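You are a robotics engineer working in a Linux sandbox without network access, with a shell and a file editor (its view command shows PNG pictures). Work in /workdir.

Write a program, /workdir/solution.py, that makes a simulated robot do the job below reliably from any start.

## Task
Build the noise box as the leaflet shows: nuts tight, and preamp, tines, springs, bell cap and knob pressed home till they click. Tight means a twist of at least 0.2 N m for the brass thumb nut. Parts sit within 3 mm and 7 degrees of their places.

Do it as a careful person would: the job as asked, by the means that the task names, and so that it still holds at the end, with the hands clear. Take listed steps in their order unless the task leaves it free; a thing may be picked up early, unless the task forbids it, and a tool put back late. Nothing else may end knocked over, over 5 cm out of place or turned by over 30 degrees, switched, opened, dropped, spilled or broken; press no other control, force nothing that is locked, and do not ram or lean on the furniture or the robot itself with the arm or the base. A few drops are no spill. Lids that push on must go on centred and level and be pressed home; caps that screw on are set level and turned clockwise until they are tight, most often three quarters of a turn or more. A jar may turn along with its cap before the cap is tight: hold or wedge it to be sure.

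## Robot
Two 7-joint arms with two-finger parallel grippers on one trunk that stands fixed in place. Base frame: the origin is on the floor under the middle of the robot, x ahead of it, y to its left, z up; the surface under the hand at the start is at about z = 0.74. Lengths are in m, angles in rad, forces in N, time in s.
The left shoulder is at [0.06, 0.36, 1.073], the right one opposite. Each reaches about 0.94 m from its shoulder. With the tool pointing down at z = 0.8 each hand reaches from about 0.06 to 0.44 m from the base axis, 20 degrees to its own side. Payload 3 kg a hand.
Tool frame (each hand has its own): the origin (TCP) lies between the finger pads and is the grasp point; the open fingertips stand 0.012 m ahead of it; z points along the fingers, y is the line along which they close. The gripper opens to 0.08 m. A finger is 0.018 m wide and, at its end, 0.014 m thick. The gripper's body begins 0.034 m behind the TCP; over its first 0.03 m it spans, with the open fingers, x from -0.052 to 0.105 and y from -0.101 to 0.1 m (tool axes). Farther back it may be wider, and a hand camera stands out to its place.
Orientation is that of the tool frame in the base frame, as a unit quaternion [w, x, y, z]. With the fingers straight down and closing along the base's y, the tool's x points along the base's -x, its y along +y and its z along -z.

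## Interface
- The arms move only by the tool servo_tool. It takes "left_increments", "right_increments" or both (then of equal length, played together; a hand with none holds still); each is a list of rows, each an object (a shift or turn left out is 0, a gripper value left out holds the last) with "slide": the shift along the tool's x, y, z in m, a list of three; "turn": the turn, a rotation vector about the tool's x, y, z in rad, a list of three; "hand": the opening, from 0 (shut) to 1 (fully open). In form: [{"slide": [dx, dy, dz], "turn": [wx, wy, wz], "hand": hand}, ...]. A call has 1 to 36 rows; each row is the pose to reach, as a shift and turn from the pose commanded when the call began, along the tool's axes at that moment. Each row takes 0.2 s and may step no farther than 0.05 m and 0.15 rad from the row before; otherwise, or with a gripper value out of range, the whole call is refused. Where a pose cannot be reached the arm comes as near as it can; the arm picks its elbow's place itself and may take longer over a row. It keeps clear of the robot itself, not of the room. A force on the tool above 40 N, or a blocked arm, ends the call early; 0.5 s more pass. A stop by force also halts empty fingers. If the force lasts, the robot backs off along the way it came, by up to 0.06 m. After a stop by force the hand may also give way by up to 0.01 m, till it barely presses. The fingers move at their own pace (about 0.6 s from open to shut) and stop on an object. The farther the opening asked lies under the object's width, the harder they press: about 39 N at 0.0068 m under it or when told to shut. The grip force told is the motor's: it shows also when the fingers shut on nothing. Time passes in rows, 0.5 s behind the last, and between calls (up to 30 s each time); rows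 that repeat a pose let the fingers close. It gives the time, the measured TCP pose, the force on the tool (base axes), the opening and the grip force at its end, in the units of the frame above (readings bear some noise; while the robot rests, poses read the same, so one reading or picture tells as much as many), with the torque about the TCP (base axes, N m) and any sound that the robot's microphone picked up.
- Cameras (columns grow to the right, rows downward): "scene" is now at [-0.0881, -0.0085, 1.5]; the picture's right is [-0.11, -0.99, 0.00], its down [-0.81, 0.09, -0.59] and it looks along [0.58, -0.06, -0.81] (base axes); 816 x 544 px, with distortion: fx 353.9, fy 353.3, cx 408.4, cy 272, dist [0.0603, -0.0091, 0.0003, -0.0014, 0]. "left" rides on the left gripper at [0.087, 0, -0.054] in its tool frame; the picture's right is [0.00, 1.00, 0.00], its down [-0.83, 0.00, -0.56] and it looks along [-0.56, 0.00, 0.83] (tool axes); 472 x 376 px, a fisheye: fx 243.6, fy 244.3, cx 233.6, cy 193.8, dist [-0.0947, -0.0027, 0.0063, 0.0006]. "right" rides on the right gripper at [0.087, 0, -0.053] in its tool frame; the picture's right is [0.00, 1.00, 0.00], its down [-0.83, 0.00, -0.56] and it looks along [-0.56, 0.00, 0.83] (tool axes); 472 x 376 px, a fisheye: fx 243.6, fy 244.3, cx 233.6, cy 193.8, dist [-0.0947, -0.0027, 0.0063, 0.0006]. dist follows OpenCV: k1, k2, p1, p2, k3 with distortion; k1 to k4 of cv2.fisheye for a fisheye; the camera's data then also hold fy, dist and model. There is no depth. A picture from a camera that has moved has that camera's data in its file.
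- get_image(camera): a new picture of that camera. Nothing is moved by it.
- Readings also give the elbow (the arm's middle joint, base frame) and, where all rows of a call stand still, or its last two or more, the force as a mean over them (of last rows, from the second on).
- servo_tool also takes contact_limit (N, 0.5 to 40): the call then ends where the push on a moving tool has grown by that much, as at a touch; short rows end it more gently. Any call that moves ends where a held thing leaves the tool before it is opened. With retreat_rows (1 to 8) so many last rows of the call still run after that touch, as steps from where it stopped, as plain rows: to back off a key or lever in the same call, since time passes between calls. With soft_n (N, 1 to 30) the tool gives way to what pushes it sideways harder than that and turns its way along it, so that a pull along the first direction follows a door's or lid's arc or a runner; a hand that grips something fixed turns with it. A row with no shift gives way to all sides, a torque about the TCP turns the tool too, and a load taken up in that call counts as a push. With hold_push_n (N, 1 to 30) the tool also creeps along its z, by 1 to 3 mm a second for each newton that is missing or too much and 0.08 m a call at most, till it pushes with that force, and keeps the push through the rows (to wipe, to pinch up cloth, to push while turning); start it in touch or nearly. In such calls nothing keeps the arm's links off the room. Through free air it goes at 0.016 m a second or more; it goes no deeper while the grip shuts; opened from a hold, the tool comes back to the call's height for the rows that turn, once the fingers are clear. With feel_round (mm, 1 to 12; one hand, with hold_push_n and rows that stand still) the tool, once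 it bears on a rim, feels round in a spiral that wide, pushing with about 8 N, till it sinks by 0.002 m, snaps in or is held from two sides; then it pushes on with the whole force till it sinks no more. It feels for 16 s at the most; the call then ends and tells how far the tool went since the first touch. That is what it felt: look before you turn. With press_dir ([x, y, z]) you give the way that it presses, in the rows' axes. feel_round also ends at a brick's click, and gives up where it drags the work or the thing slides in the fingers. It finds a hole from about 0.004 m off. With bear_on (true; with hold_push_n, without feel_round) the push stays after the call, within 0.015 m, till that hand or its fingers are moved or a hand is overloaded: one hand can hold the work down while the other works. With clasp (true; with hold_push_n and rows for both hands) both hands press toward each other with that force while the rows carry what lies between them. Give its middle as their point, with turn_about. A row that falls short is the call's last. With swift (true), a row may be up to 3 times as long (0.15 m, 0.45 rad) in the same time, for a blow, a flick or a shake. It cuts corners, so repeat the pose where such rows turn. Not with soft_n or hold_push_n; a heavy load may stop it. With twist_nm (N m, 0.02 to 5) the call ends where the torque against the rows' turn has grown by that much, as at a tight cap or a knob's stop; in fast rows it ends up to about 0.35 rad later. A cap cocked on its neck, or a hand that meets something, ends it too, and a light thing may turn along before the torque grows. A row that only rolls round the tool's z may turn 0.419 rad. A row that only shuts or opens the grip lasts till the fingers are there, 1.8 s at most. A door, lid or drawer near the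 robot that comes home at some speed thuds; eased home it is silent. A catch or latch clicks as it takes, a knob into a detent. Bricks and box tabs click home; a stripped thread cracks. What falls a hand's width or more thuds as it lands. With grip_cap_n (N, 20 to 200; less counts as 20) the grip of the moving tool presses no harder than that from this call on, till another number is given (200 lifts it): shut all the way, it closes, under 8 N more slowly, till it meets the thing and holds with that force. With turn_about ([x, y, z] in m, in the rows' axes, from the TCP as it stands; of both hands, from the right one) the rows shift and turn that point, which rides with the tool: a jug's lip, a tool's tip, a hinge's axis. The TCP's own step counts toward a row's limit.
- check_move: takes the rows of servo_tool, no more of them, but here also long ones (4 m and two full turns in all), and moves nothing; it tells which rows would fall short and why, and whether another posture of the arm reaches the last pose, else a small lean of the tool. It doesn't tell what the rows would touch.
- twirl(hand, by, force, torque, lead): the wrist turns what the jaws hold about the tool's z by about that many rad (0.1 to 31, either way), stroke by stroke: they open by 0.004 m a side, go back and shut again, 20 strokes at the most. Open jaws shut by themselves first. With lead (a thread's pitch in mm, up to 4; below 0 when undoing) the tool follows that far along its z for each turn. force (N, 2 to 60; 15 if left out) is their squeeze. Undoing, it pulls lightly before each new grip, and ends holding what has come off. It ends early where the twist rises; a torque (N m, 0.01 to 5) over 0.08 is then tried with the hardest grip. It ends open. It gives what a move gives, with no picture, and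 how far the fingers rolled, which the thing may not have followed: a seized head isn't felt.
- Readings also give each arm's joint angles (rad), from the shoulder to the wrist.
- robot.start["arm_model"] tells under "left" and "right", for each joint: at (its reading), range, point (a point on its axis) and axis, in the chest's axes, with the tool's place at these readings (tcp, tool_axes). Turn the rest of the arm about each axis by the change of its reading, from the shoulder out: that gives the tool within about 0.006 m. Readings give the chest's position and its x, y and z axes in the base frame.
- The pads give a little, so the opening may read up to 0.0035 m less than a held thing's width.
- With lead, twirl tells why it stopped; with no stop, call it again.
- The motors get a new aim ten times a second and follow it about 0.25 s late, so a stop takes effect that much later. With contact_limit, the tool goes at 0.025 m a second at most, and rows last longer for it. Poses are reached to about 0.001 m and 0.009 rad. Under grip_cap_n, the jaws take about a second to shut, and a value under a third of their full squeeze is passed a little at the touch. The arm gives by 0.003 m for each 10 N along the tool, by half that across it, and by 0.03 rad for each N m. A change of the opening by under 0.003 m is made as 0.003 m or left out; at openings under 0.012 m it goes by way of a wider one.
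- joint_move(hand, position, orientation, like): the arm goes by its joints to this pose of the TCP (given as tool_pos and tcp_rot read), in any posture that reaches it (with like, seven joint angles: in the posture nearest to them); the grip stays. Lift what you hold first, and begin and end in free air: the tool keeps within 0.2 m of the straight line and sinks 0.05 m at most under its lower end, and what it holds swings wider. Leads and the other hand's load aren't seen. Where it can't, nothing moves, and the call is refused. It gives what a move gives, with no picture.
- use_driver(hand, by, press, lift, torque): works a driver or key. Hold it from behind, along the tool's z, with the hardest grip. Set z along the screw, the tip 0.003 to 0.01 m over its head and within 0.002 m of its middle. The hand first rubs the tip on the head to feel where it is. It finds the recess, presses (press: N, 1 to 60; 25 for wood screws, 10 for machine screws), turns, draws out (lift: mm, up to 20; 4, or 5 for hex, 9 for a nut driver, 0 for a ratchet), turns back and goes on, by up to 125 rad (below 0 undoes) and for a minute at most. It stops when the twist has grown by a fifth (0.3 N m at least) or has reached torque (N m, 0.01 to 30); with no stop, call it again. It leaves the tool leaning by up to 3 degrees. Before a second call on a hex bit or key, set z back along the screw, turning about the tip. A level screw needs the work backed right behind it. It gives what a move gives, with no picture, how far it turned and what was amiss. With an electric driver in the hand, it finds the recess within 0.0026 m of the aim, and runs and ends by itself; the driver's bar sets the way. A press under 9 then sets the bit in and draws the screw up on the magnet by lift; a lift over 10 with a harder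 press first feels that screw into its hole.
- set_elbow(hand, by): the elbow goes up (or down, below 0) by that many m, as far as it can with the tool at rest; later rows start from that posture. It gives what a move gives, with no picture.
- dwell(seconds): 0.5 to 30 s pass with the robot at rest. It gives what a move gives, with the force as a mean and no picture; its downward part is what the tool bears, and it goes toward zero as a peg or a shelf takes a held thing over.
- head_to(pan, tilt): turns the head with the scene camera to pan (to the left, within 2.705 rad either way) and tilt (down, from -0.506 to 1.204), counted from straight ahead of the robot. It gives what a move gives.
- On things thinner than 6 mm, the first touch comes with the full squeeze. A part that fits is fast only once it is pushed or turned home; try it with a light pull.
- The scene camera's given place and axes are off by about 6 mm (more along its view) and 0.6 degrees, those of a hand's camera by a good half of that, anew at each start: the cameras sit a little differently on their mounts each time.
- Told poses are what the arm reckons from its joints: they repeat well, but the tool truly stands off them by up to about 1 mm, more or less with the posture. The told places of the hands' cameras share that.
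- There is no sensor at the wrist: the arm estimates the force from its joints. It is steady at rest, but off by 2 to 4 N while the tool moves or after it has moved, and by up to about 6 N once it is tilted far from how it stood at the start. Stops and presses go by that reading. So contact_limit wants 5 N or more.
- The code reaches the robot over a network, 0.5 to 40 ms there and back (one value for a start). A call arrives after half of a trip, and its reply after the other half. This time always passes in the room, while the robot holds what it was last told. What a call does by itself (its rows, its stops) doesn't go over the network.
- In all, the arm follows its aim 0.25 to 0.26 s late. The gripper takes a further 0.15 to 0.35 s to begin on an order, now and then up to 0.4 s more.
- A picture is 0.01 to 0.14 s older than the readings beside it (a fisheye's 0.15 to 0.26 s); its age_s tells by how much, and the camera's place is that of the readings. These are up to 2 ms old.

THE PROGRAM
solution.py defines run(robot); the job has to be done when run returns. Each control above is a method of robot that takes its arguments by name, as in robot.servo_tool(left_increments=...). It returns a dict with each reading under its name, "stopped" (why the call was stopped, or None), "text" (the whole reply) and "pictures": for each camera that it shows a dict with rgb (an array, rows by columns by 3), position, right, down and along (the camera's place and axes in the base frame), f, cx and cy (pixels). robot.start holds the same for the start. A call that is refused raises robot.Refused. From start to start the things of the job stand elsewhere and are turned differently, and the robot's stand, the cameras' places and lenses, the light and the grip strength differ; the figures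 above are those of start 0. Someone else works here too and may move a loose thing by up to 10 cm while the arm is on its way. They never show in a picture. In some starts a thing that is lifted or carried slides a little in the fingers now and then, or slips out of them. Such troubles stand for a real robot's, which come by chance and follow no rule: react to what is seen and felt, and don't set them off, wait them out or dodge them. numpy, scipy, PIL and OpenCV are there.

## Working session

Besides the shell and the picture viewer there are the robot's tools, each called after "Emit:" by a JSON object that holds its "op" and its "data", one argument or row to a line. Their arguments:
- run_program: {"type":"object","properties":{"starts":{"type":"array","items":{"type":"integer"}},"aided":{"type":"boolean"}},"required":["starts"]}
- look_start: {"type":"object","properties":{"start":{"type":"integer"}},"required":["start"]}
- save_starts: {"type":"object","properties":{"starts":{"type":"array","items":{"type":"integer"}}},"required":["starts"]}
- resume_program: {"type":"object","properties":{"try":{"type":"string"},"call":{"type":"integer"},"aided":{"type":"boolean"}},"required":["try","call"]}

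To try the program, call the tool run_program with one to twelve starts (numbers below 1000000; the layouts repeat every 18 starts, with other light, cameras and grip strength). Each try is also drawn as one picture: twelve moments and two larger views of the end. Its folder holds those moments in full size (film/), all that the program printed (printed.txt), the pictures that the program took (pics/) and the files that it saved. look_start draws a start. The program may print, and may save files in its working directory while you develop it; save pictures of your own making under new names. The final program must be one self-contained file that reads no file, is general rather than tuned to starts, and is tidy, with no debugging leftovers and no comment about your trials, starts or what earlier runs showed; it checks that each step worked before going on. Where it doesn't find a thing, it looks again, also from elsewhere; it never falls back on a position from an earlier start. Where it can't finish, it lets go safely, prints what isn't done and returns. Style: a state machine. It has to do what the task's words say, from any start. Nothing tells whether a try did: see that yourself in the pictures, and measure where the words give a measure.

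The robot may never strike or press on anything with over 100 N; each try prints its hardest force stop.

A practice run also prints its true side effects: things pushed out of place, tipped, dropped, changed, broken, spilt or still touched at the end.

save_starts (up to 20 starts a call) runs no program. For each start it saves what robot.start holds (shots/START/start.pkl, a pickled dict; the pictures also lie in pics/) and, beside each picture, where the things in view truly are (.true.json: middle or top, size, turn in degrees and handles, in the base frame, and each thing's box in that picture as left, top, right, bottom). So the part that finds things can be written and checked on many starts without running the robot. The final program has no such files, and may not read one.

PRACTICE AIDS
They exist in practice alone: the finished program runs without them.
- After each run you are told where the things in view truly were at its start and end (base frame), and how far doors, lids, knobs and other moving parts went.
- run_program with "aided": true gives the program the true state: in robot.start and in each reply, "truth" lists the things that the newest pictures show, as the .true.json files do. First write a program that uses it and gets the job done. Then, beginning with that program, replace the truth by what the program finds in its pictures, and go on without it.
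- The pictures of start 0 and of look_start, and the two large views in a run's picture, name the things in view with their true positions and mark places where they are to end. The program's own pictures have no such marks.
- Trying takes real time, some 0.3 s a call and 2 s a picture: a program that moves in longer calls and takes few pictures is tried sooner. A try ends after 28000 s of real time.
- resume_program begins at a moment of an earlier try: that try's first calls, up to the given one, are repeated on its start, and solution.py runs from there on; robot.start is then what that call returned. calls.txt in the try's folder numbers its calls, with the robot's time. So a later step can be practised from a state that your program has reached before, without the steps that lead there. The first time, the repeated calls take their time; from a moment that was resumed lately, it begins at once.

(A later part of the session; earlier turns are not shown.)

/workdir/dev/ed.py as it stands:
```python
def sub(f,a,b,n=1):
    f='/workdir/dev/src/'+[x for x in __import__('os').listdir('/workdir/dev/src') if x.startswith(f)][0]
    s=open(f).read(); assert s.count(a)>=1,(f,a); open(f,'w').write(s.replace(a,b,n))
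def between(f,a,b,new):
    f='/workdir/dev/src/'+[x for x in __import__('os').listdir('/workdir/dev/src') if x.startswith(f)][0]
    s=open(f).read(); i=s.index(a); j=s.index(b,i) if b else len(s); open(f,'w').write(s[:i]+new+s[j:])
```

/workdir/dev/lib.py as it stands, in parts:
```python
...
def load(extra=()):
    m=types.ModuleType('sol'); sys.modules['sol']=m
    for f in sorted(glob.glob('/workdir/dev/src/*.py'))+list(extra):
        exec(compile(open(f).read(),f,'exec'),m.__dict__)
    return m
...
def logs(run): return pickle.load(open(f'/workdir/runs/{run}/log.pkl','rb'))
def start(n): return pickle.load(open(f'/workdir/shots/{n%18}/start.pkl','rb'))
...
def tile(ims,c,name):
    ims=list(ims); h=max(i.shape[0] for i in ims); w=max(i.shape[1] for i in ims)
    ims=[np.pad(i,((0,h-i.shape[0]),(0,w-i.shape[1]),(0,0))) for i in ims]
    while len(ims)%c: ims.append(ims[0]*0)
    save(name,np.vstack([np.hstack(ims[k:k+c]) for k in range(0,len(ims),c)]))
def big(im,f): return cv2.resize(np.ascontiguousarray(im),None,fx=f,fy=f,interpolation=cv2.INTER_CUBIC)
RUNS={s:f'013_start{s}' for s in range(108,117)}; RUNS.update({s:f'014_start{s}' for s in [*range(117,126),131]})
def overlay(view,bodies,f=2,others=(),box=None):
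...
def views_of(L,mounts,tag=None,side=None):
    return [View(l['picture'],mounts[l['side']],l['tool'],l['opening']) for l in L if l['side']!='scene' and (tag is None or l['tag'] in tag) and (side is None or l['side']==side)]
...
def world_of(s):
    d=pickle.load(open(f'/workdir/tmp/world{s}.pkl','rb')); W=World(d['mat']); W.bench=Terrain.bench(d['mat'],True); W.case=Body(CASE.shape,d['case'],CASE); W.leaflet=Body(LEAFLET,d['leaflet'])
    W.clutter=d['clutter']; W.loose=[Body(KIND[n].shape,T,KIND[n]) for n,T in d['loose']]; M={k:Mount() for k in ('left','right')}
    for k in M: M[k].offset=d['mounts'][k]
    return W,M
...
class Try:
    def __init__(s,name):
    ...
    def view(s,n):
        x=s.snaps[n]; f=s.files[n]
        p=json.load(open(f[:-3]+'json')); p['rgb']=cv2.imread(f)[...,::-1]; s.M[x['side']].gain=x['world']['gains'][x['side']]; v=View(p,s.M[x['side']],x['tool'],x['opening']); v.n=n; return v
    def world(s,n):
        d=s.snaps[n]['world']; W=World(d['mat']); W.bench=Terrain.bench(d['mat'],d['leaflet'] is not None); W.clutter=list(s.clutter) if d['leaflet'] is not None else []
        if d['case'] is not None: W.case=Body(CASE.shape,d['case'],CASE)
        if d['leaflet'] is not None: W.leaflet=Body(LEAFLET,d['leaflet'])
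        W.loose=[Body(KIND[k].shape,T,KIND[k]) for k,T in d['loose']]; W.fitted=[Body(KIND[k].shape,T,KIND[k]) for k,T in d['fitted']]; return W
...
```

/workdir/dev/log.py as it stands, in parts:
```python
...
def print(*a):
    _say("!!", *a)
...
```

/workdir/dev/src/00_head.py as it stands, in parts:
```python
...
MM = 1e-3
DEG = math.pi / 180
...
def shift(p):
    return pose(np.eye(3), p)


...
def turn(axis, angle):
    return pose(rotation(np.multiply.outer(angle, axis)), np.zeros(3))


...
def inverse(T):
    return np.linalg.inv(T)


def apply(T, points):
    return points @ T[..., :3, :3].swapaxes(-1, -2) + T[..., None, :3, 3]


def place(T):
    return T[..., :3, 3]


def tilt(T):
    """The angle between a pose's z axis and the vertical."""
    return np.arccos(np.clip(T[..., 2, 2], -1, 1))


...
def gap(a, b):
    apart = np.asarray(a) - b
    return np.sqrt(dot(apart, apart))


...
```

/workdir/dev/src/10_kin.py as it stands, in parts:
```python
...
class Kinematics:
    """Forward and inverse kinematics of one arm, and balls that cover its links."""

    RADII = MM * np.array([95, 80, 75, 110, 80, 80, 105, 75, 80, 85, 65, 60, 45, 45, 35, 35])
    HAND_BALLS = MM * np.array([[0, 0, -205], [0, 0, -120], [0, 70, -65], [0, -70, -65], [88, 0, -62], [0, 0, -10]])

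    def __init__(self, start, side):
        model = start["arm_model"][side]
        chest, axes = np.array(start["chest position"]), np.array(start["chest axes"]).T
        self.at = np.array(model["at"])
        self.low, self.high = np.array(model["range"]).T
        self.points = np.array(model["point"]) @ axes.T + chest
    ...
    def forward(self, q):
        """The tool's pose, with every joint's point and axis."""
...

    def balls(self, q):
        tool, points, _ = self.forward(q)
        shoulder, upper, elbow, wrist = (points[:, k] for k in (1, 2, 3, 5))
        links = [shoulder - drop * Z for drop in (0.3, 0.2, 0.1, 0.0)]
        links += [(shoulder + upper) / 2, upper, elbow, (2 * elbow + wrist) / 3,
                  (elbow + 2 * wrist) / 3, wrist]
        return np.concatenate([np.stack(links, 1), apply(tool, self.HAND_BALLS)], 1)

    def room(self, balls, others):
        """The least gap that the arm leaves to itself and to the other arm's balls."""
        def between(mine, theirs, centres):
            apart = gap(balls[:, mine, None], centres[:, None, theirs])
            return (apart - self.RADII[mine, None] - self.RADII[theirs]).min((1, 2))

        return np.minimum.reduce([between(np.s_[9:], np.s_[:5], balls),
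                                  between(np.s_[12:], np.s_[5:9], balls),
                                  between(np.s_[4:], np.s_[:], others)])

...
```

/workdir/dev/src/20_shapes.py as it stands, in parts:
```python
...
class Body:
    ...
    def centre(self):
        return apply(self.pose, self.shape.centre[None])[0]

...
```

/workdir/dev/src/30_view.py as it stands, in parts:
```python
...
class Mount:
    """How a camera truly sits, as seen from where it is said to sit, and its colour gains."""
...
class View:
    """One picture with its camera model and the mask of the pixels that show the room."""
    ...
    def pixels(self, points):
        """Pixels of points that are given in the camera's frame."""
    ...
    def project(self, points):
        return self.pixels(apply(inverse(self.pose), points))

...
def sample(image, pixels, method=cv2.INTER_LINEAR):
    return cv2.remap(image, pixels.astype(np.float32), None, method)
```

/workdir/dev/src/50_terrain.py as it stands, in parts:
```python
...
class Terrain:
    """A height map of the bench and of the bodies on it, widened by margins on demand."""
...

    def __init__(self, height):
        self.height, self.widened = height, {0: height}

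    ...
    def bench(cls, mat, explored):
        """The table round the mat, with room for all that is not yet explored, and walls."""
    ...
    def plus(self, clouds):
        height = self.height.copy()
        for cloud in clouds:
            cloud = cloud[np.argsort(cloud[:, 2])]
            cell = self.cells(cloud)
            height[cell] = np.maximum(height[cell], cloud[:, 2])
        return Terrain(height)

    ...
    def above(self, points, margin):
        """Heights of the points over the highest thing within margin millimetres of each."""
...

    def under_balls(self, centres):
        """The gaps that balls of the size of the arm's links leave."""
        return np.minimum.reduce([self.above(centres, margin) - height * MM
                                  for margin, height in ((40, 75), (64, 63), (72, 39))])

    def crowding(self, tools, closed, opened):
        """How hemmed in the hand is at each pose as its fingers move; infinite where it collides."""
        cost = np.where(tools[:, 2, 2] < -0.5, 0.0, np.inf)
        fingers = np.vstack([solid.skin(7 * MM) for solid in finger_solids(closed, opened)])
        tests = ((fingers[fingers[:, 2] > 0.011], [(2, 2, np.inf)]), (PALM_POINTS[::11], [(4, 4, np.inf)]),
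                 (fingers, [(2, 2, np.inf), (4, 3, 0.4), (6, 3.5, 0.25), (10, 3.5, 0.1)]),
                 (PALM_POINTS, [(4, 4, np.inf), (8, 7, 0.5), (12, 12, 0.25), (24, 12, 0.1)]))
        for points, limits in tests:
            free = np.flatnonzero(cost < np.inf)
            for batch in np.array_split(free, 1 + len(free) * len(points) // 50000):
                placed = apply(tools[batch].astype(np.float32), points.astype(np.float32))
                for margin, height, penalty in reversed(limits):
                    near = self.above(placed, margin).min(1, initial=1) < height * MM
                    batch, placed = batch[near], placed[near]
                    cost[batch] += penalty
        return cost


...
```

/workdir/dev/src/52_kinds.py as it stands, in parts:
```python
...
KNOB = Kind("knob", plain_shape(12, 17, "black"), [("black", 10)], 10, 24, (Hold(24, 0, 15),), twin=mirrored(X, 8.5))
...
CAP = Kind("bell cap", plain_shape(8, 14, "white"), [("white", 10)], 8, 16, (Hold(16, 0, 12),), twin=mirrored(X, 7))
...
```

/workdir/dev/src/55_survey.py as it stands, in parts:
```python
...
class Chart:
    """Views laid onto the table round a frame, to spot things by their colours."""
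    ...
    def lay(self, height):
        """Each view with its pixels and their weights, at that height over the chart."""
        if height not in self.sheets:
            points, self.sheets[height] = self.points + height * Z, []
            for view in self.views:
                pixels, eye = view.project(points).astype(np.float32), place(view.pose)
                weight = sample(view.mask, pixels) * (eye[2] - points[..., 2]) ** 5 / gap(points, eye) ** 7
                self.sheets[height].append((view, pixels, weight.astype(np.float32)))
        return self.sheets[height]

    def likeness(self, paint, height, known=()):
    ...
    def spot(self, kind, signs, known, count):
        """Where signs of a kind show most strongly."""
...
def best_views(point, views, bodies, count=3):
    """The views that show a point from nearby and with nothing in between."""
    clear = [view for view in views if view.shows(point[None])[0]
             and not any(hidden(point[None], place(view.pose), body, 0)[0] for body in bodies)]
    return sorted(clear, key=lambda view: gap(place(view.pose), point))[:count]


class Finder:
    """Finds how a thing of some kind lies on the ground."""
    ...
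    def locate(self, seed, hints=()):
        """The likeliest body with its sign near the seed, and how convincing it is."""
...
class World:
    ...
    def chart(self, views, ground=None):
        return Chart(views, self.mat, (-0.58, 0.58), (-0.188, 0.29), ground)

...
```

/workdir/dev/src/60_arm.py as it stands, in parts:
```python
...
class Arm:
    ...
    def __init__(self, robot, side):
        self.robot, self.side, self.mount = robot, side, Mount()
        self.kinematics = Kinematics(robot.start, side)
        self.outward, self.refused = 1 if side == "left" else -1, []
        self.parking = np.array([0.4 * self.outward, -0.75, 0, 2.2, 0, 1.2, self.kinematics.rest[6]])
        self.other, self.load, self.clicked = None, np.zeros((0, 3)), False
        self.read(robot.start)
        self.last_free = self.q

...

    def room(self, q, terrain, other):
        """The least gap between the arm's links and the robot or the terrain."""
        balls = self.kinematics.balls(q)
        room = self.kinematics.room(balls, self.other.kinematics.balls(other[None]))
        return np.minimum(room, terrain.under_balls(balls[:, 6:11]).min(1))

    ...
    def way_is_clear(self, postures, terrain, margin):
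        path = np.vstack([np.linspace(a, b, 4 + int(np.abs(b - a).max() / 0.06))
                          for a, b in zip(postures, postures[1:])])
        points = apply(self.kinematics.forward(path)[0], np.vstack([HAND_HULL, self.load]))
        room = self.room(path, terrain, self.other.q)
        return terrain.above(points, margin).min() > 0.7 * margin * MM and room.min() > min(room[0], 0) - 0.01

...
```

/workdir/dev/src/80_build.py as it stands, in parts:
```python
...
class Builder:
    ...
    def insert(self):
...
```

Emit:
{"op": "run_program", "data": {
  "starts": [2,11],
  "aided": true
}}

```text
start 2: the program ran to its end; ended at 5 s after 5 calls; force stops 0; side effects: none; picture: runs/023_start2/film.png
truly, at the start (base frame, m): teal microphone puck middle [0.4, 0.088, 0.761], turned -93.0 degrees; block battery middle [0.468, 0.294, 0.757], turned -30.0 degrees; soundboard middle [0.612, 0.232, 0.778], turned 107.0 degrees; copper bell middle [0.389, -0.288, 0.758], turned -121.0 degrees; green preamp block middle [0.396, -0.094, 0.758], turned 30.0 degrees; brass thumb nut middle [0.382, -0.017, 0.756], turned 86.0 degrees; brass thumb nut middle [0.363, -0.158, 0.752], turned 89.0 degrees; brass thumb nut middle [0.728, -0.257, 0.747], turned 146.0 degrees; brass thumb nut middle [0.454, -0.394, 0.756], turned -12.0 degrees; coil spring middle [0.656, -0.522, 0.749], turned -106.0 degrees; coil spring middle [0.565, -0.333, 0.778], turned -89.0 degrees; coil spring middle [0.565, -0.391, 0.778], turned -89.0 degrees; red tine middle [0.647, -0.38, 0.809], turned -95.0 degrees; orange tine middle [0.647, -0.26, 0.804], turned -92.0 degrees; yellow tine middle [0.647, -0.46, 0.799], turned -89.0 degrees; green tine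 middle [0.647, -0.3, 0.794], turned -94.0 degrees
truly, at the end (base frame, m): teal microphone puck middle [0.4, 0.088, 0.761], turned -93.0 degrees; block battery middle [0.468, 0.294, 0.757], turned -30.0 degrees; soundboard middle [0.612, 0.232, 0.778], turned 107.0 degrees; copper bell middle [0.389, -0.288, 0.758], turned -121.0 degrees; green preamp block middle [0.396, -0.094, 0.758], turned 30.0 degrees; brass thumb nut middle [0.382, -0.017, 0.756], turned 86.0 degrees; brass thumb nut middle [0.363, -0.158, 0.752], turned 89.0 degrees; brass thumb nut middle [0.728, -0.257, 0.747], turned 146.0 degrees; brass thumb nut middle [0.454, -0.394, 0.756], turned -12.0 degrees; coil spring middle [0.656, -0.522, 0.749], turned -106.0 degrees; coil spring middle [0.565, -0.333, 0.778], turned -89.0 degrees; coil spring middle [0.565, -0.391, 0.778], turned -89.0 degrees; red tine middle [0.647, -0.38, 0.809], turned -95.0 degrees; orange tine middle [0.647, -0.26, 0.804], turned -92.0 degrees; yellow tine middle [0.647, -0.46, 0.799], turned -89.0 degrees; green tine middle [0.647, -0.3, 0.794], turned -94.0 degrees

start 11: the program ran to its end; ended at 4 s after 5 calls; force stops 0; side effects: none; picture: runs/023_start11/film.png
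truly, at the start (base frame, m): teal microphone puck middle [0.459, 0.204, 0.756], turned 153.0 degrees; block battery middle [0.54, 0.177, 0.757], turned 164.0 degrees; soundboard middle [0.732, 0.223, 0.778], turned 93.0 degrees; copper bell middle [0.586, -0.499, 0.756], turned -147.0 degrees; green preamp block middle [0.521, 0.297, 0.758], turned -9.0 degrees; brass thumb nut middle [0.496, -0.018, 0.756], turned 24.0 degrees; brass thumb nut middle [0.824, -0.19, 0.747], turned 98.0 degrees; brass thumb nut middle [0.456, 0.083, 0.747], turned -36.0 degrees; brass thumb nut middle [0.468, -0.315, 0.751], turned 120.0 degrees; coil spring middle [0.482, -0.461, 0.758], turned 57.0 degrees; coil spring middle [0.665, -0.333, 0.778], turned -89.0 degrees; coil spring middle [0.665, -0.391, 0.778], turned -89.0 degrees; red tine middle [0.747, -0.38, 0.809], turned -95.0 degrees; orange tine middle [0.747, -0.26, 0.804], turned -92.0 degrees; yellow tine middle [0.747, -0.46, 0.799], turned -89.0 degrees; green tine middle [0.747, -0.3, 0.794], turned -94.0 degrees
truly, at the end (base frame, m): teal microphone puck middle [0.459, 0.204, 0.756], turned 153.0 degrees; block battery middle [0.54, 0.177, 0.757], turned 164.0 degrees; soundboard middle [0.732, 0.223, 0.778], turned 93.0 degrees; copper bell middle [0.586, -0.499, 0.756], turned -147.0 degrees; green preamp block middle [0.521, 0.297, 0.758], turned -9.0 degrees; brass thumb nut middle [0.496, -0.018, 0.756], turned 24.0 degrees; brass thumb nut middle [0.824, -0.19, 0.747], turned 98.0 degrees; brass thumb nut middle [0.456, 0.083, 0.747], turned -36.0 degrees; brass thumb nut middle [0.468, -0.315, 0.751], turned 120.0 degrees; coil spring middle [0.482, -0.461, 0.758], turned 57.0 degrees; coil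 spring middle [0.665, -0.333, 0.778], turned -89.0 degrees; coil spring middle [0.665, -0.391, 0.778], turned -89.0 degrees; red tine middle [0.747, -0.38, 0.809], turned -95.0 degrees; orange tine middle [0.747, -0.26, 0.804], turned -92.0 degrees; yellow tine middle [0.747, -0.46, 0.799], turned -89.0 degrees; green tine middle [0.747, -0.3, 0.794], turned -94.0 degrees
```

```bash
cd /workdir; python - <<'EOF'
import sys; sys.path.insert(0,'dev')
from lib import *
ims=[]
for run,m in (('022_start0',(0.435,-0.14)),('023_start2',(0.535,-0.09)),('023_start11',(0.636,-0.09))):
    F=sorted(glob.glob(f'runs/{run}/pics/*scene.png')); F=[F[2],F[4]] if run[2]=='2' else F[-2:]
    mat=shift([*m,0.749])@turn(Z,-89.4*DEG)
    for f in F:
        p=json.load(open(f[:-3]+'json')); p['rgb']=cv2.imread(f)[...,::-1]; v=View(p,Mount()); im=np.ascontiguousarray(p['rgb'])
        for P in ([[.435,y,.678] for y in np.arange(-.355,-1.2,-.03)]+[[x,-.355,.678] for x in np.arange(.435,.645,.02)]+[[.645,.59,z] for z in np.arange(.3,1.2,.03)]):
            c=apply(inverse(v.pose)@mat,np.array([P]))
            if c[0,2]>.1: u=v.pixels(c)[0]; cv2.circle(im,(int(u[0]),int(u[1])),2,(255,0,255),-1)
        ims.append(cv2.resize(im,None,fx=.62,fy=.62))
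tile(ims,2,'a.png')
EOF
```

```text
(no output)
```

View /workdir/tmp/a.png

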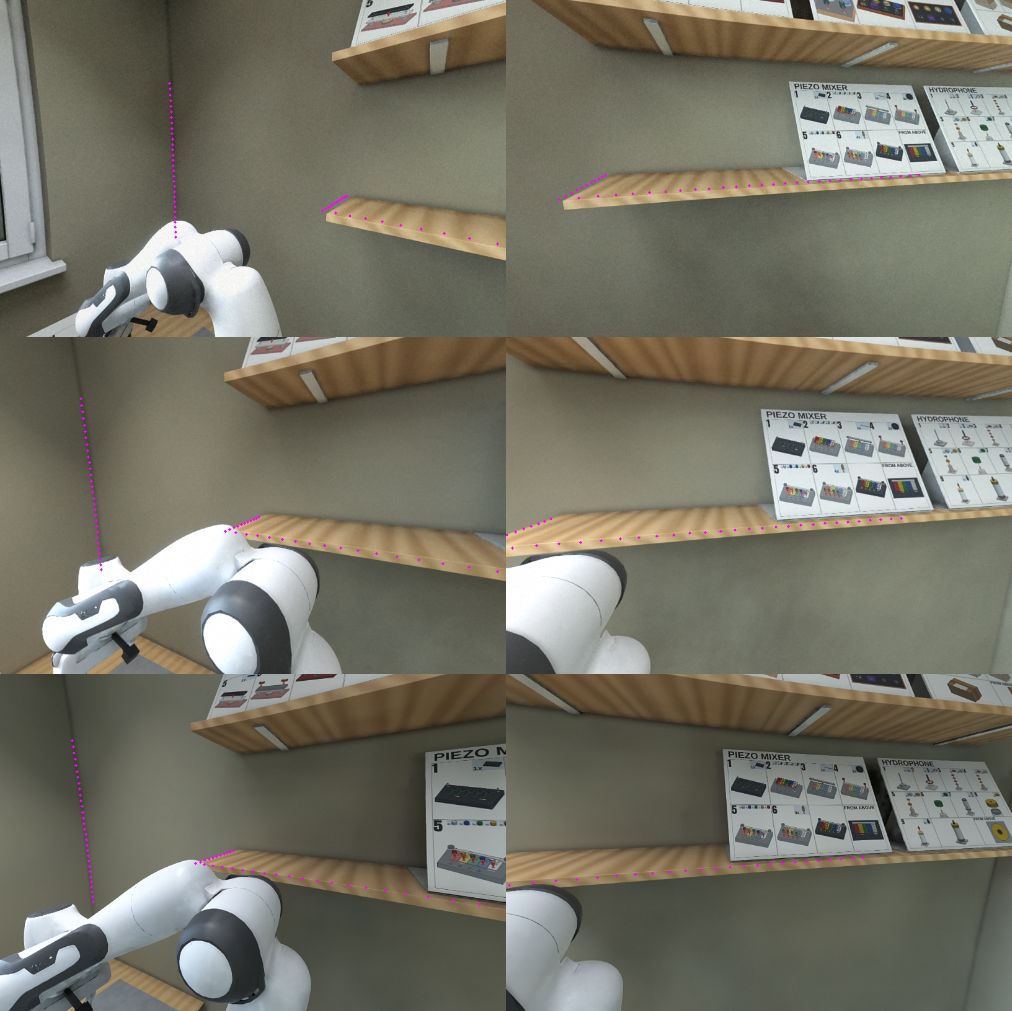

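```bash
cd /workdir
cat > dev/t_jm3.py <<'EOF'
import sys; sys.path.insert(0,'/workdir/dev')
from lib import *
def ledge(mat,K,q):
    tool,P,A=K.forward(q); e,a=P[:,3],A[:,3]; balls=np.stack([e+.055*a,e-.055*a,P[:,2],(2*e+P[:,5])/3,(e+2*P[:,5])/3,P[:,5]],1)
    p=apply(inverse(mat),balls); return gap(np.maximum((np.array([0.425,-0.35,0.655])-p)*[1,-1,1],0),0)-np.array([.07,.07,.07,.075,.08,.085])
for f in sorted(glob.glob(f'/workdir/runs/021*/jm.pkl')):
    d=pickle.load(open(f,'rb')); K=Kinematics(d['start'],'right'); out=[]; mat=shift([[.435,-.14,.749],[.585,-.19,.749],[.535,-.09,.749],[.535,-.14,.749],[.635,-.19,.749],[.435,-.09,.749]][int(f[23])])@turn(Z,-89.4*DEG)
    for i,e in enumerate(d['rec']):
        if e['side']=='right' and 'q' in e:
            path=np.linspace(e['q0'],e['like'] if e.get('stopped') else e['q'],21); g=ledge(mat,K,path)
            if e.get('stopped'): print('  STOP',i,(g.min(1)*1e3).round(0),g.argmin(1))
            else: out.append((round(g.min()*1e3),int(g.min(0).argmin())))
    print(f[14:24],sorted(out)[:8])
for f in sorted(glob.glob('/workdir/runs/01[89]*/snap.pkl')):
    d=pickle.load(open(f,'rb')); K=Kinematics(d['start'],'right'); S=[x for x in d['snaps'] if x['side']=='right']; mat=S[-1]['world']['mat']
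    g=ledge(mat,K,np.array([x['q'] for x in S])).min(1); print(f[14:26],place(mat)[:2],(np.sort(g)[:6]*1e3).round(0),'start',ledge(mat,K,np.array([d['start']['right_joint angles'],[-.4,-.75,0,2.2,0,1.2,0]])).min(1))
EOF
python dev/t_jm3.py
```

```text
  STOP 24 [ 47.  32.  18.   6.  -3.  -9. -10.  -5.   3.  13.   7.   1.  -2.   0.   6.  16.  27.  39.  52.  66.  80.] [1 1 1 1 1 1 1 1 1 1 0 0 0 0 0 0 0 0 0 0 0]
021_start0 [(47, 1), (56, 1), (59, 1), (82, 1), (91, 1), (97, 4), (135, 1), (175, 2)]
021_start1 [(21, 1), (23, 1), (72, 1), (76, 5), (77, 1), (85, 1), (85, 1), (87, 5)]
  STOP 28 [52. 41. 31. 22. 15.  9.  4.  1. -0. -0.  2.  5. 10.  5. -3. -5. -2.  6. 17. 20. 17.] [1 1 1 1 1 1 1 1 1 1 1 1 1 4 4 4 4 4 4 5 5]
021_start2 [(-9, 2), (-9, 2), (-7, 1), (-6, 1), (-5, 2), (-5, 2), (-5, 4), (0, 1)]
021_start3 [(10, 1), (10, 1), (39, 2), (41, 2), (42, 1), (42, 1), (56, 5), (56, 5)]
021_start4 [(31, 1), (36, 1), (37, 1), (37, 1), (37, 5), (38, 5), (43, 5), (56, 5)]
021_start5 [(-14, 1), (-10, 1), (-10, 2), (-10, 2), (16, 1), (21, 1), (21, 1), (23, 1)]
018_start235 [ 0.585 -0.189] [ 74. 120. 145. 180. 182. 183.] start [0.124 0.087]
018_start236 [ 0.535 -0.09 ] [ 3. 22. 23. 26. 40. 98.] start [0.037 0.018]
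018_start237 [ 0.535 -0.139] [ 40.  82.  86.  88.  92. 107.] start [0.087 0.056]
018_start239 [ 0.435 -0.09 ] [19. 37. 61. 62. 65. 71.] start [0.036 0.053]
018_start241 [ 0.535 -0.09 ] [ 2. 41. 75. 79. 80. 93.] start [0.048 0.017]
018_start242 [ 0.535 -0.09 ] [-3.  9. 38. 46. 58. 81.] start [0.03  0.018]
018_start243 [ 0.585 -0.089] [  7.  52.  97.  97. 113. 119.] start [ 0.031 -0.011]
018_start244 [ 0.585 -0.14 ] [42. 85. 87. 87. 90. 93.] start [0.09  0.038]
019_start253 [ 0.586 -0.191] [43. 54. 62. 65. 79. 82.] start [0.144 0.089]
019_start254 [ 0.535 -0.089] [ 1.  2.  7. 16. 26. 27.] start [0.042 0.017]
019_start255 [ 0.535 -0.141] [ 8. 44. 52. 58. 58. 61.] start [0.087 0.058]
019_start257 [ 0.434 -0.089] [ 2. 15. 25. 31. 34. 41.] start [0.037 0.053]
019_start259 [ 0.535 -0.09 ] [-2. -2.  7. 26. 27. 33.] start [0.053 0.018]
019_start263 [ 0.636 -0.09 ] [-7. -3.  1.  8.  9. 11.] start [ 0.037 -0.014]
019_start264 [ 0.485 -0.138] [16. 30. 34. 34. 48. 50.] start [0.092 0.087]
019_start265 [ 0.585 -0.141] [43. 55. 62. 67. 69. 76.] start [0.079 0.039]
```

```bash
cd /workdir; python - <<'EOF'
import sys; sys.path.insert(0,'dev')
from ed import *
sub('10','''    RADII = MM * np.array([95, 80, 75, 110, 80, 80, 105, 75, 80, 85, 65, 60, 45, 45, 35, 35])''',
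'''    RADII = MM * np.array([95, 80, 75, 110, 80, 72, 72, 72, 75, 80, 85, 65, 60, 45, 45, 35, 35])''')
between('10','    def balls(self, q):','    def room(','''    def balls(self, q):
        """Four for the base, two for each of upper arm, elbow and forearm, then wrist and hand."""
        tool, points, axes = self.forward(q)
        shoulder, upper, elbow, wrist = (points[:, k] for k in (1, 2, 3, 5))
        links = [shoulder - drop * Z for drop in (0.3, 0.2, 0.1, 0.0)]
        links += [(shoulder + upper) / 2, upper, elbow - 0.055 * axes[:, 3], elbow + 0.055 * axes[:, 3],
                  (2 * elbow + wrist) / 3, (elbow + 2 * wrist) / 3, wrist]
        return np.concatenate([np.stack(links, 1), apply(tool, self.HAND_BALLS)], 1)

''')
sub('10','between(np.s_[9:], np.s_[:5], balls)','between(np.s_[10:], np.s_[:5], balls)')
sub('10','between(np.s_[12:], np.s_[5:9], balls)','between(np.s_[13:], np.s_[5:10], balls)')
sub('50','''    def __init__(self, height):
        self.height, self.widened = height, {0: height}''','''    def __init__(self, height, mat):
        self.height, self.mat, self.widened = height, mat, {0: height}''')
sub('50','.astype(np.float32))\n\n    def plus','.astype(np.float32), mat)\n\n    def plus')
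sub('50','return Terrain(height)','return Terrain(height, self.mat)')
between('50','    def under_balls(','    def crowding(','''    def room(self, balls):
        """The least gap that an arm's balls leave to the terrain and to the ledge on the right wall."""
        short = (np.array([0.425, -0.35, 0.655]) - apply(inverse(self.mat), balls)) * [1, -1, 1]
        gaps = [gap(short.clip(0), 0) - Kinematics.RADII - 0.016]
        gaps += [self.above(balls[:, 6:12], margin) - height * MM for margin, height in ((40, 75), (64, 63), (72, 39))]
        return np.hstack(gaps).min(1)

''')
sub('60','terrain.under_balls(balls[:, 6:11]).min(1))','terrain.room(balls))')
sub('60','room.min() > min(room[0], 0) - 0.01','room.min() > min(room[0], 0) - 0.006')
EOF
cat > tmp/t.py <<'EOF'
import sys; sys.path.insert(0,'/workdir/dev')
from lib import *
st=start(0); K=Kinematics(st,'right')
for m in ((.636,-.09),(.585,-.09),(.435,-.09)):
    T=Terrain.bench(shift([*m,.749])@turn(Z,-89.4*DEG),True)
    for q2,q4,q6 in ((-.75,2.2,1.2),(-.6,2.2,1.0),(-.4,1.9,1.0)):
        print(m,q2,(T.room(K.balls(np.array([[q1,q2,0,q4,0,q6,0] for q1 in np.arange(-.4,.31,.1)])))*1e3).round(0))
EOF
python tmp/t.py; cat dev/t_plan.py
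```

```text
(0.636, -0.09) -0.75 [-26.  -6.  15.  36.  28.  14.   1. -11.]
(0.636, -0.09) -0.6 [-44. -17.  10.  33.  22.  11.   1.  -8.]
(0.636, -0.09) -0.4 [-21.   3.  22.  24.  19.  14.  10.   7.]
(0.585, -0.09) -0.75 [-24.  -2.  19.  41.  27.  14.   1. -11.]
(0.585, -0.09) -0.6 [-10.  13.  34.  32.  21.  11.   1.  -8.]
(0.585, -0.09) -0.4 [-16.   4.  24.  23.  18.  14.  10.   7.]
(0.435, -0.09) -0.75 [ 39.  48.  56.  41.  26.  12.  -1. -12.]
(0.435, -0.09) -0.6 [ 51.  54.  42.  31.  20.   9.  -1. -10.]
(0.435, -0.09) -0.4 [39. 33. 27. 22. 17. 12.  8.  5.]
from lib import *
import time
class R:
    class Refused(Exception): pass
    def __init__(s,n): s.start=start(n)
for s in [int(a) for a in sys.argv[1:]]:
    W,M=world_of(s); B=Builder(R(s)); B.world=W; line=[]; t0=time.time()
    for a in B.arms: a.q=a.parking
    while B.jobs:
        t1=time.time(); job=B.job; parts=sorted([b for b in W.loose if b.kind is job.kind],key=lambda b:tilt(b.pose))
        txt=job.kind.name.split()[-1][:3]
        if parts:
            p=parts[0]; g=plan_grasp(p,B.seat,B.arms,W); W.loose.remove(p)
            if g is None: txt+=' NONE t%.0f %s'%(tilt(p.pose)/DEG,p.centre.round(2))
            else:
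                h=inverse(g.tool)@p.pose; txt+=' %s%.1f'%(g.arm.side[0],g.cost)
                if g.cost>1.2: txt+='(t%.0f l%.0f/%.0f)'%(tilt(p.pose)/DEG,180-tilt(g.tool)/DEG,180-tilt(h)/DEG)
                if g.relay:
                    g.arm.tool=g.tool; c,T,q=plan_set_down(p.kind,h,g.width,g.arm,W); txt+='relay%.1f'%c
            if job.kind is BOARD: W.clutter.append(W.footprint(p))
        else: txt+=' -'
        b=Body(job.kind.shape,B.seat,job.kind); W.fitted.append(b)
        if job.kind is NUT:
            try: a,T,q,sw=plan_sweep(b,B.arms,W); txt+='s%s%.1f'%(a.side[0],sw)
            except Trouble: txt+='NOSWEEP'
            b.pose=b.pose@along(Z,-0.006)
        line.append(txt+('[%.0fs]'%(time.time()-t1))*(time.time()-t1>4)); B.jobs.pop(0)
    print(s,'%.0fs'%(time.time()-t0),'|'.join(line),flush=True)
```

```bash
cd /workdir; python - <<'EOF'
import sys; sys.path.insert(0,'dev')
from ed import *
sub('60','self.parking = np.array([0.4 * self.outward, -0.75,','self.parking = np.array([0.4 if side == "left" else -0.1, -0.75,')
EOF
ls -la tmp/world*.pkl | awk '{print $9,$8}' | tr '\n' ' '; cat dev/mkworld.py | head -20; cat dev/t_surv3.py
```

```text
tmp/world108.pkl 09:37 tmp/world109.pkl 09:37 tmp/world110.pkl 09:38 tmp/world112.pkl 09:39 tmp/world114.pkl 09:39 tmp/world116.pkl 09:40 tmp/world117.pkl 09:37 tmp/world118.pkl 09:37 tmp/world119.pkl 09:38 tmp/world120.pkl 09:38 tmp/world121.pkl 09:39 tmp/world122.pkl 09:39 tmp/world123.pkl 09:40 tmp/world124.pkl 09:40 tmp/world125.pkl 09:41 tmp/world131.pkl 09:42 tmp/world199.pkl 18:55 tmp/world200.pkl 18:55 tmp/world203.pkl 18:55 tmp/world207.pkl 18:55 tmp/world211.pkl 18:55 tmp/world212.pkl 18:55 tmp/world217.pkl 20:15 tmp/world218.pkl 20:16 tmp/world219.pkl 20:16 tmp/world221.pkl 20:16 tmp/world223.pkl 20:17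 tmp/world225.pkl 20:17 tmp/world229.pkl 20:17 tmp/world230.pkl 20:18 tmp/world235.pkl 20:16 tmp/world236.pkl 20:16 tmp/world237.pkl 20:17 tmp/world239.pkl 20:17 tmp/world241.pkl 20:18 tmp/world242.pkl 20:15 tmp/world243.pkl 20:18 tmp/world244.pkl 20:18 # tmp/worldN.pkl from the survey of a try (parts that it missed are searched again)
from lib import *
for r in sys.argv[1:]:
    t=Try(r); ns=[n for n,x in t.snaps.items() if x['state']=='SURVEY' and n in t.files]; first=min(n for n,x in t.snaps.items() if x['state']!='SURVEY'); W=t.world(first)
    V=[t.view(n) for n in ns]; V=[v for v in V if place(v.pose)[2]>0.749+0.265]; W.find([k for k in LOOSE if W.missing(k)],V,W.bench,[W.case])
    pickle.dump(dict(mat=W.mat,case=W.case.pose,leaflet=W.leaflet.pose,clutter=W.clutter[:1],loose=[(b.kind.name,b.pose) for b in W.loose],mounts={k:t.M[k].offset for k in t.M}),open('/workdir/tmp/world%s.pkl'%r.split('start')[1],'wb'))
    print(r,[k.name for k in LOOSE if W.missing(k)])
# repeats the whole survey on tries' pictures, compares with the truth and writes tmp/worldN.pkl
from lib import *
import time,warnings; warnings.simplefilter('error',RuntimeWarning)
for r in sys.argv[1:]:
    t=Try(r); ns=[n for n,x in t.snaps.items() if x['state']=='SURVEY' and n in t.files]; first=min(n for n,x in t.snaps.items() if x['state']!='SURVEY'); W=t.world(first)
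    V=[t.view(n) for n in ns]; V=[v for v in V if place(v.pose)[2]>0.749+0.265]; W.loose=[]; W.clutter=[]; t0=time.time(); W.explore(V)
    truth=[q for n in ns for q in t.snaps[n]['truth']]; bad=[]
    for b in W.loose:
        key=b.kind.name if b.kind in TINE else b.kind.name.split()[-1]; T=[q for q in truth if key in q['name'] and (q['name']!='white bell cap' or b.kind is CAP)]
        if T:
            q=min(T,key=lambda q:gap(q['centre'],b.centre))
            if gap(q['centre'],b.centre)>.004 or abs(q['tilt']-tilt(b.pose)/DEG)>12: bad.append('%s %.0fmm t%.0f/%d'%(key,gap(q['centre'],b.centre)*1e3,tilt(b.pose)/DEG,q['tilt']))
    pickle.dump(dict(mat=W.mat,case=W.case.pose,leaflet=W.leaflet.pose,clutter=W.clutter[:1],loose=[(b.kind.name,b.pose) for b in W.loose],mounts={k:t.M[k].offset for k in t.M}),open('/workdir/tmp/world%s.pkl'%r.split('start')[1],'wb'))
    print(r,'%.0fs'%(time.time()-t0),'missing',[k.name for k in LOOSE if W.missing(k)],bad,[(b.kind.name,(apply(inverse(W.mat),b.centre[None])[0]*1e3).round().tolist(),round(tilt(b.pose)/DEG)) for b in W.loose if b.kind in(KNOB,CAP)],flush=True)
```

```bash
cd /workdir; export OMP_NUM_THREADS=1 OPENBLAS_NUM_THREADS=1; cat > tmp/t.py <<'EOF'
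import sys; sys.path.insert(0,'/workdir/dev')
from lib import *
src={0:108,1:'019_start253',2:'019_start254',3:'019_start255',4:112,5:'019_start257',6:114,7:'019_start259',8:'018_start242',9:'018_start243',10:'018_start244',11:'019_start263',12:'019_start264',13:'019_start265',14:'017_start230',15:123,16:124,17:125}
ims=[]
for k,s in src.items():
    if isinstance(s,int):
        W,M=world_of(s); V=views_of(logs(RUNS[s]),M,('survey','calib'))
    else:
        t=Try(s); first=min(n for n,x in t.snaps.items() if x['state']!='SURVEY'); W=t.world(first) if s[2]=='9' else world_of(int(s[-3:]))[0]; V=[t.view(n) for n,x in t.snaps.items() if x['state']=='SURVEY' and n in t.files]
    for kind in (KNOB,CAP):
        B=[b for b in W.loose if b.kind is kind]
        if not B: ims+= [np.zeros((100,100,3),np.uint8)]*2; continue
        b=B[0]; near=best_views(b.centre,V,[],2)
        for v in (near*2)[:2]:
            u=v.project(b.centre[None])[0]; im=cv2.getRectSubPix(np.clip(v.image*(2.2 if kind is KNOB else .85),0,255).astype(np.uint8),(33,33),tuple(map(float,u))); im=big(im,100/33)[::-1,::-1].copy()
            cv2.putText(im,'%d t%.0f'%(k,tilt(b.pose)/DEG),(2,11),0,.4,(255,255,0)); ims.append(im)
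        print(k,kind.name,(apply(inverse(W.mat),b.centre[None])[0]*1e3).round(),round(tilt(b.pose)/DEG),end=' | ')
    print()
tile(ims,12,'a.png')
EOF
python tmp/t.py
```

```text
0 knob [369.  46.   9.] 0 | 0 bell cap [ 223. -171.   -2.] 0 | 
1 knob [ 425. -105.    1.] 91 | 1 bell cap [ 370. -141.    7.] 0 | 
2 knob [ 349. -143.    8.] 0 | 2 bell cap [225. 185.  -1.] 0 | 
3 knob [329. -44.   9.] 0 | 3 bell cap [269. 144.   7.] 0 | 
4 knob [327. -34.   8.] 0 | 4 bell cap [398. -23.  10.] 18 | 
5 knob [225. 187.  -1.] 0 | 5 bell cap [  18. -124.    7.] 0 | 
6 knob [-44. 156.  14.] 75 | 6 bell cap [-380. -152.    9.] 95 | 
7 knob [ 265. -147.    9.] 0 | 7 bell cap [360. 156.  10.] 17 | 
8 knob [344.  62.   8.] 0 | 8 bell cap [477.  45.  -2.] 0 | 
9 knob [ 233. -180.   -1.] 0 | 9 bell cap [205.  10.   7.] 0 | 
10 knob [ 368. -148.    8.] 0 | 10 bell cap [468.  -9.  -2.] 0 | 
11 knob [219.  -9.   9.] 0 | 11 bell cap [ 327. -172.   -2.] 0 | 
12 knob [360.  -4.   9.] 0 | 12 bell cap [422. -39.  -2.] 0 | 
13 knob [213. 205.  -1.] 0 | 13 bell cap [-373. -150.    9.] 92 | 
14 knob [ 428. -150.   -1.] 0 | 14 bell cap [365. -30.   7.] 0 | 
15 knob [126. 172.   3.] 24 | 15 bell cap [170. 182.  -2.] 0 | 
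16 knob [354. 224.  -1.] 0 | 16 bell cap [389. -60.   7.] 0 | 
17 knob [242. -51.   8.] 0 | 17 bell cap [ 198. -119.    7.] 0 | 
```

View /workdir/tmp/a.png

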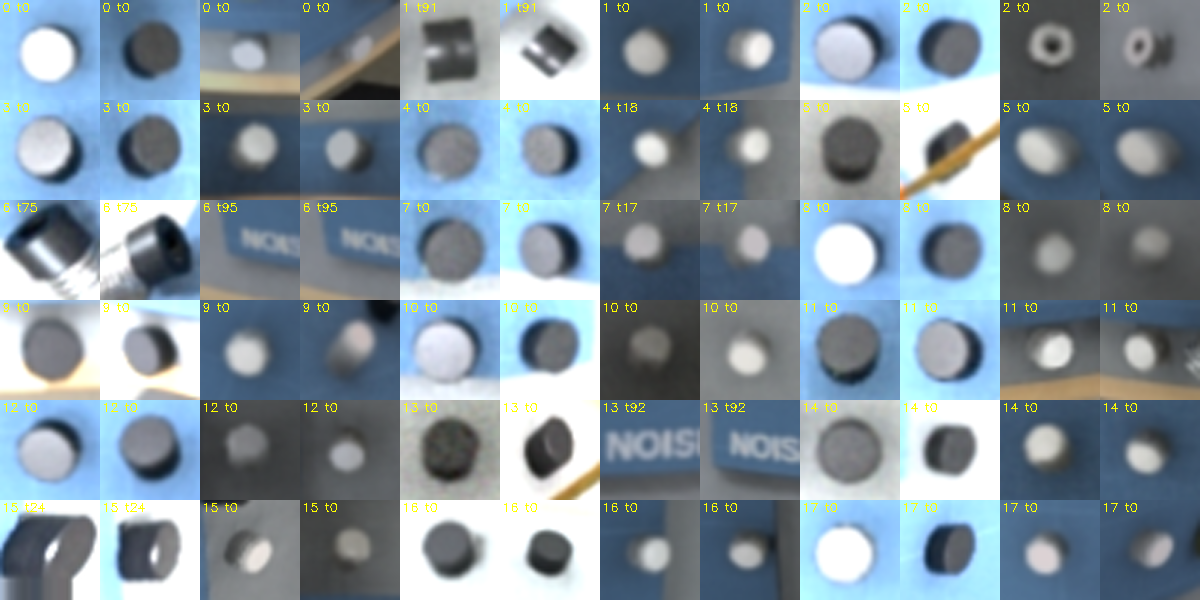

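```bash
cd /workdir; export OMP_NUM_THREADS=1 OPENBLAS_NUM_THREADS=1; cat > tmp/t.py <<'EOF'
import sys; sys.path.insert(0,'/workdir/dev')
from lib import *
ims=[]
for s in (114,'019_start265'):
    if isinstance(s,int):
        W,M=world_of(s); V=views_of(logs(RUNS[s]),M,('survey',))
    else:
        t=Try(s); first=min(n for n,x in t.snaps.items() if x['state']!='SURVEY'); W=t.world(first); V=[t.view(n) for n,x in t.snaps.items() if x['state']=='SURVEY' and n in t.files]; V=[v for v in V if place(v.pose)[2]>0.749+0.265]
    Chart.CELL=1*MM; C=Chart(V,W.mat,(-.56,.56),(-.21,.3)); tot=0; w=1e-9
    for v,p,wt in C.lay(0.005): wt=(wt/ 10)**4; tot=tot+wt[...,None]*sample(v.image,p); w=w+wt
    ims.append(np.clip(tot/w[...,None],0,255).astype(np.uint8)[::-1])
tile(ims,1,'a.png')
EOF
python tmp/t.py
```

```text
(no output)
```

View /workdir/tmp/a.png

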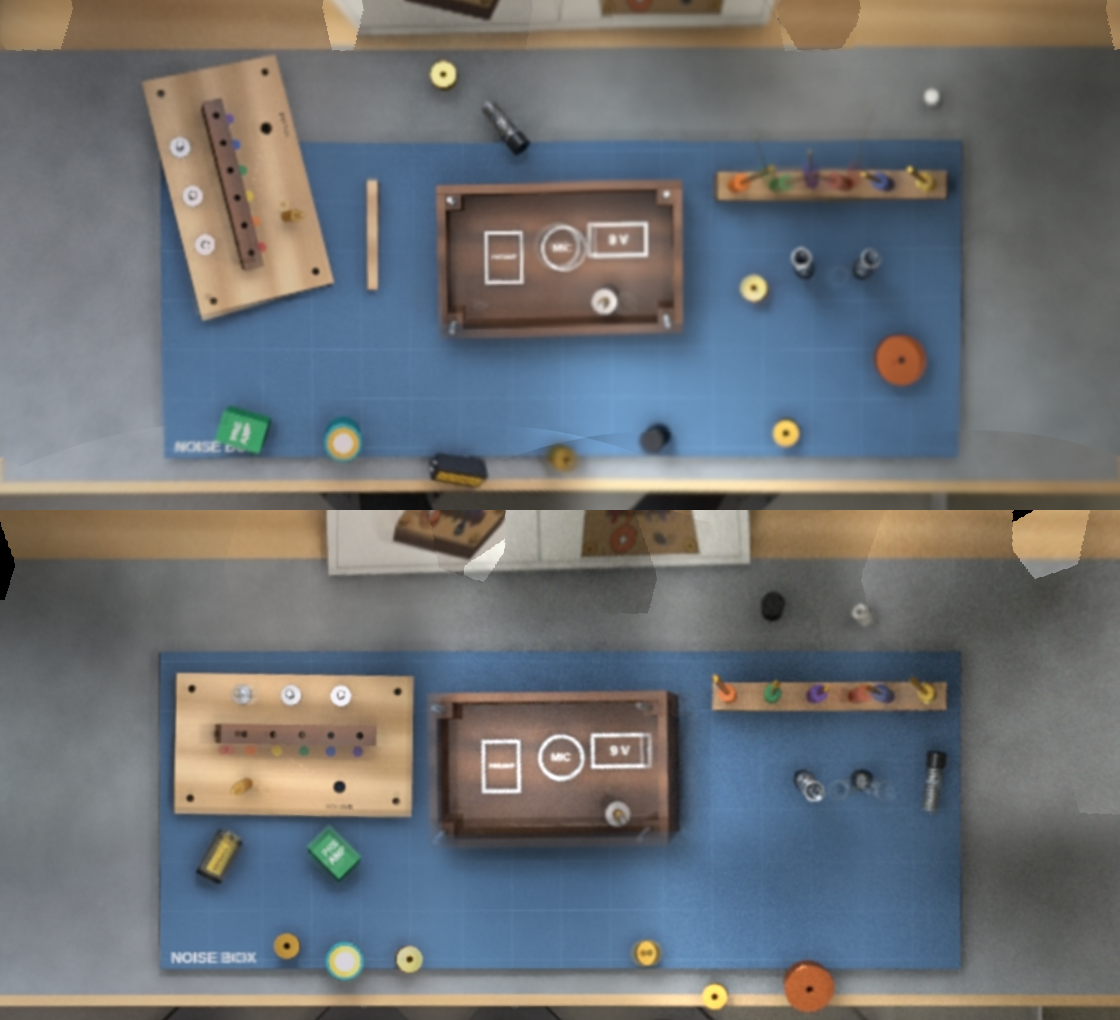

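```bash
cd /workdir; export OMP_NUM_THREADS=1 OPENBLAS_NUM_THREADS=1; cat >> dev/lib.py <<'EOF'
SRC={0:108,1:'019_start253',2:'019_start254',3:'019_start255',4:112,5:'019_start257',6:114,7:'019_start259',8:'018_start242',9:'018_start243',10:'018_start244',11:'019_start263',12:'019_start264',13:'019_start265',14:'017_start230',15:123,16:124,17:125}
def survey_of(s):
    if isinstance(s,int):
        W,M=world_of(s); return W,views_of(logs(RUNS[s]),M,('survey',)),M
    t=Try(s); first=min(n for n,x in t.snaps.items() if x['state']!='SURVEY'); V=[t.view(n) for n,x in t.snaps.items() if x['state']=='SURVEY' and n in t.files]
    return t.world(first),[v for v in V if place(v.pose)[2]>0.749+0.265],t.M
def onmat(W,p): return (apply(inverse(W.mat),np.array(p)[None])[0]*1e3).round().astype(int).tolist()
EOF
cat > tmp/t.py <<'EOF'
import sys; sys.path.insert(0,'/workdir/dev')
from lib import *
ims=[]
for k,at in ((13,(303,195,-2)),(6,(372,203,-2)),(2,(225,185,-2))):
    W,V,M=survey_of(SRC[k]); W.loose=[b for b in W.loose if b.kind is not CAP]; ch=W.chart(V,W.bench)
    for signs in (CAP.signs,[('odd',10)]):
        for seed in ch.spot(CAP,signs,[W.leaflet,W.case,*W.loose],6):
            near=best_views(seed,V,W.bodies)
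            if near: b,m=Finder(CAP,W.bench,near,W.bodies).locate(seed); print(k,signs[0][0],onmat(W,seed),onmat(W,b.centre),'t%.0f m%.2f'%(tilt(b.pose)/DEG,m))
    p=apply(W.mat,np.array([at])*MM)[0]; near=best_views(p,V,W.bodies,4); b,m=Finder(CAP,W.bench,near[:3],W.bodies).locate(p); print('direct',onmat(W,b.centre),tilt(b.pose)/DEG,m)
    for v in near: ims.append(overlay(v,[b],4,(),(p,70)))
tile(ims,4,'a.png')
EOF
python tmp/t.py
```

```text
13 white [-357, -148, 8] [-359, -150, 9] t93 m1.50
13 white [192, -180, -1] [201, -178, -2] t93 m0.82
13 white [-375, -148, 8] [-373, -150, 9] t92 m1.57
13 white [125, -175, -1] [124, -178, 2] t89 m0.76
13 white [-327, -148, 8] [-327, -150, 5] t90 m1.32
13 white [295, 200, -1] [300, 197, -2] t0 m1.32
13 odd [577, 32, -1] [582, 28, -1] t89 m0.40
13 odd [313, 104, 8] [317, 107, 7] t0 m0.80
13 odd [577, 72, -1] [581, 72, 0] t89 m0.44
13 odd [-580, -8, -1] [-576, 0, -2] t0 m0.65
13 odd [-580, -43, -1] [-578, -46, -1] t92 m0.62
13 odd [577, 127, -1] [581, 129, 0] t91 m0.50
direct [300, 197, -2] 0.007181139424701931 1.314691769101614
6 white [372, 204, -1] [373, 202, -2] t0 m1.40
6 white [-352, -145, 8] [-354, -151, 9] t75 m1.37
6 white [-375, -145, 8] [-380, -153, 8] t94 m1.50
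6 white [-220, 254, -1] [-222, 248, 0] t90 m0.57
6 white [80, -163, -1] [81, -170, 0] t88 m0.67
6 white [62, -163, -1] [56, -167, 8] t94 m0.71
6 odd [372, 204, -1] [373, 202, -2] t0 m1.40
6 odd [-187, 17, 8] [-186, 17, 7] t0 m0.91
6 odd [-187, 110, 8] [-190, 111, 6] t0 m0.98
6 odd [-395, 97, 8] [-390, 83, 10] t86 m0.97
6 odd [-335, -20, 8] [-335, -19, 10] t90 m0.86
6 odd [-397, 115, 8] [-394, 110, 8] t91 m0.49
direct [373, 202, -2] 0.015022773897411489 1.401690919560618
2 white [-352, -146, 8] [-354, -148, 7] t0 m1.16
2 white [-187, 22, 8] [-185, 20, 7] t0 m1.06
2 white [-187, 114, 8] [-188, 112, 6] t0 m1.19
2 white [-325, -146, 8] [-316, -149, 6] t0 m1.11
2 white [-185, 74, 8] [-189, 70, 6] t0 m0.96
2 white [-370, -146, 8] [-372, -149, 7] t0 m1.08
2 odd [225, 187, -1] [225, 186, -1] t0 m1.83
2 odd [-187, 19, 8] [-184, 20, 7] t0 m1.07
2 odd [-187, 37, 8] [-184, 20, 7] t0 m1.06
2 odd [-187, 82, 8] [-189, 76, 6] t0 m0.95
2 odd [-362, 147, 8] [-361, 143, 6] t87 m0.41
2 odd [-190, 99, 8] [-188, 112, 6] t0 m1.20
direct [225, 186, -1] 0.0015782524873563493 1.8432122503671158
```

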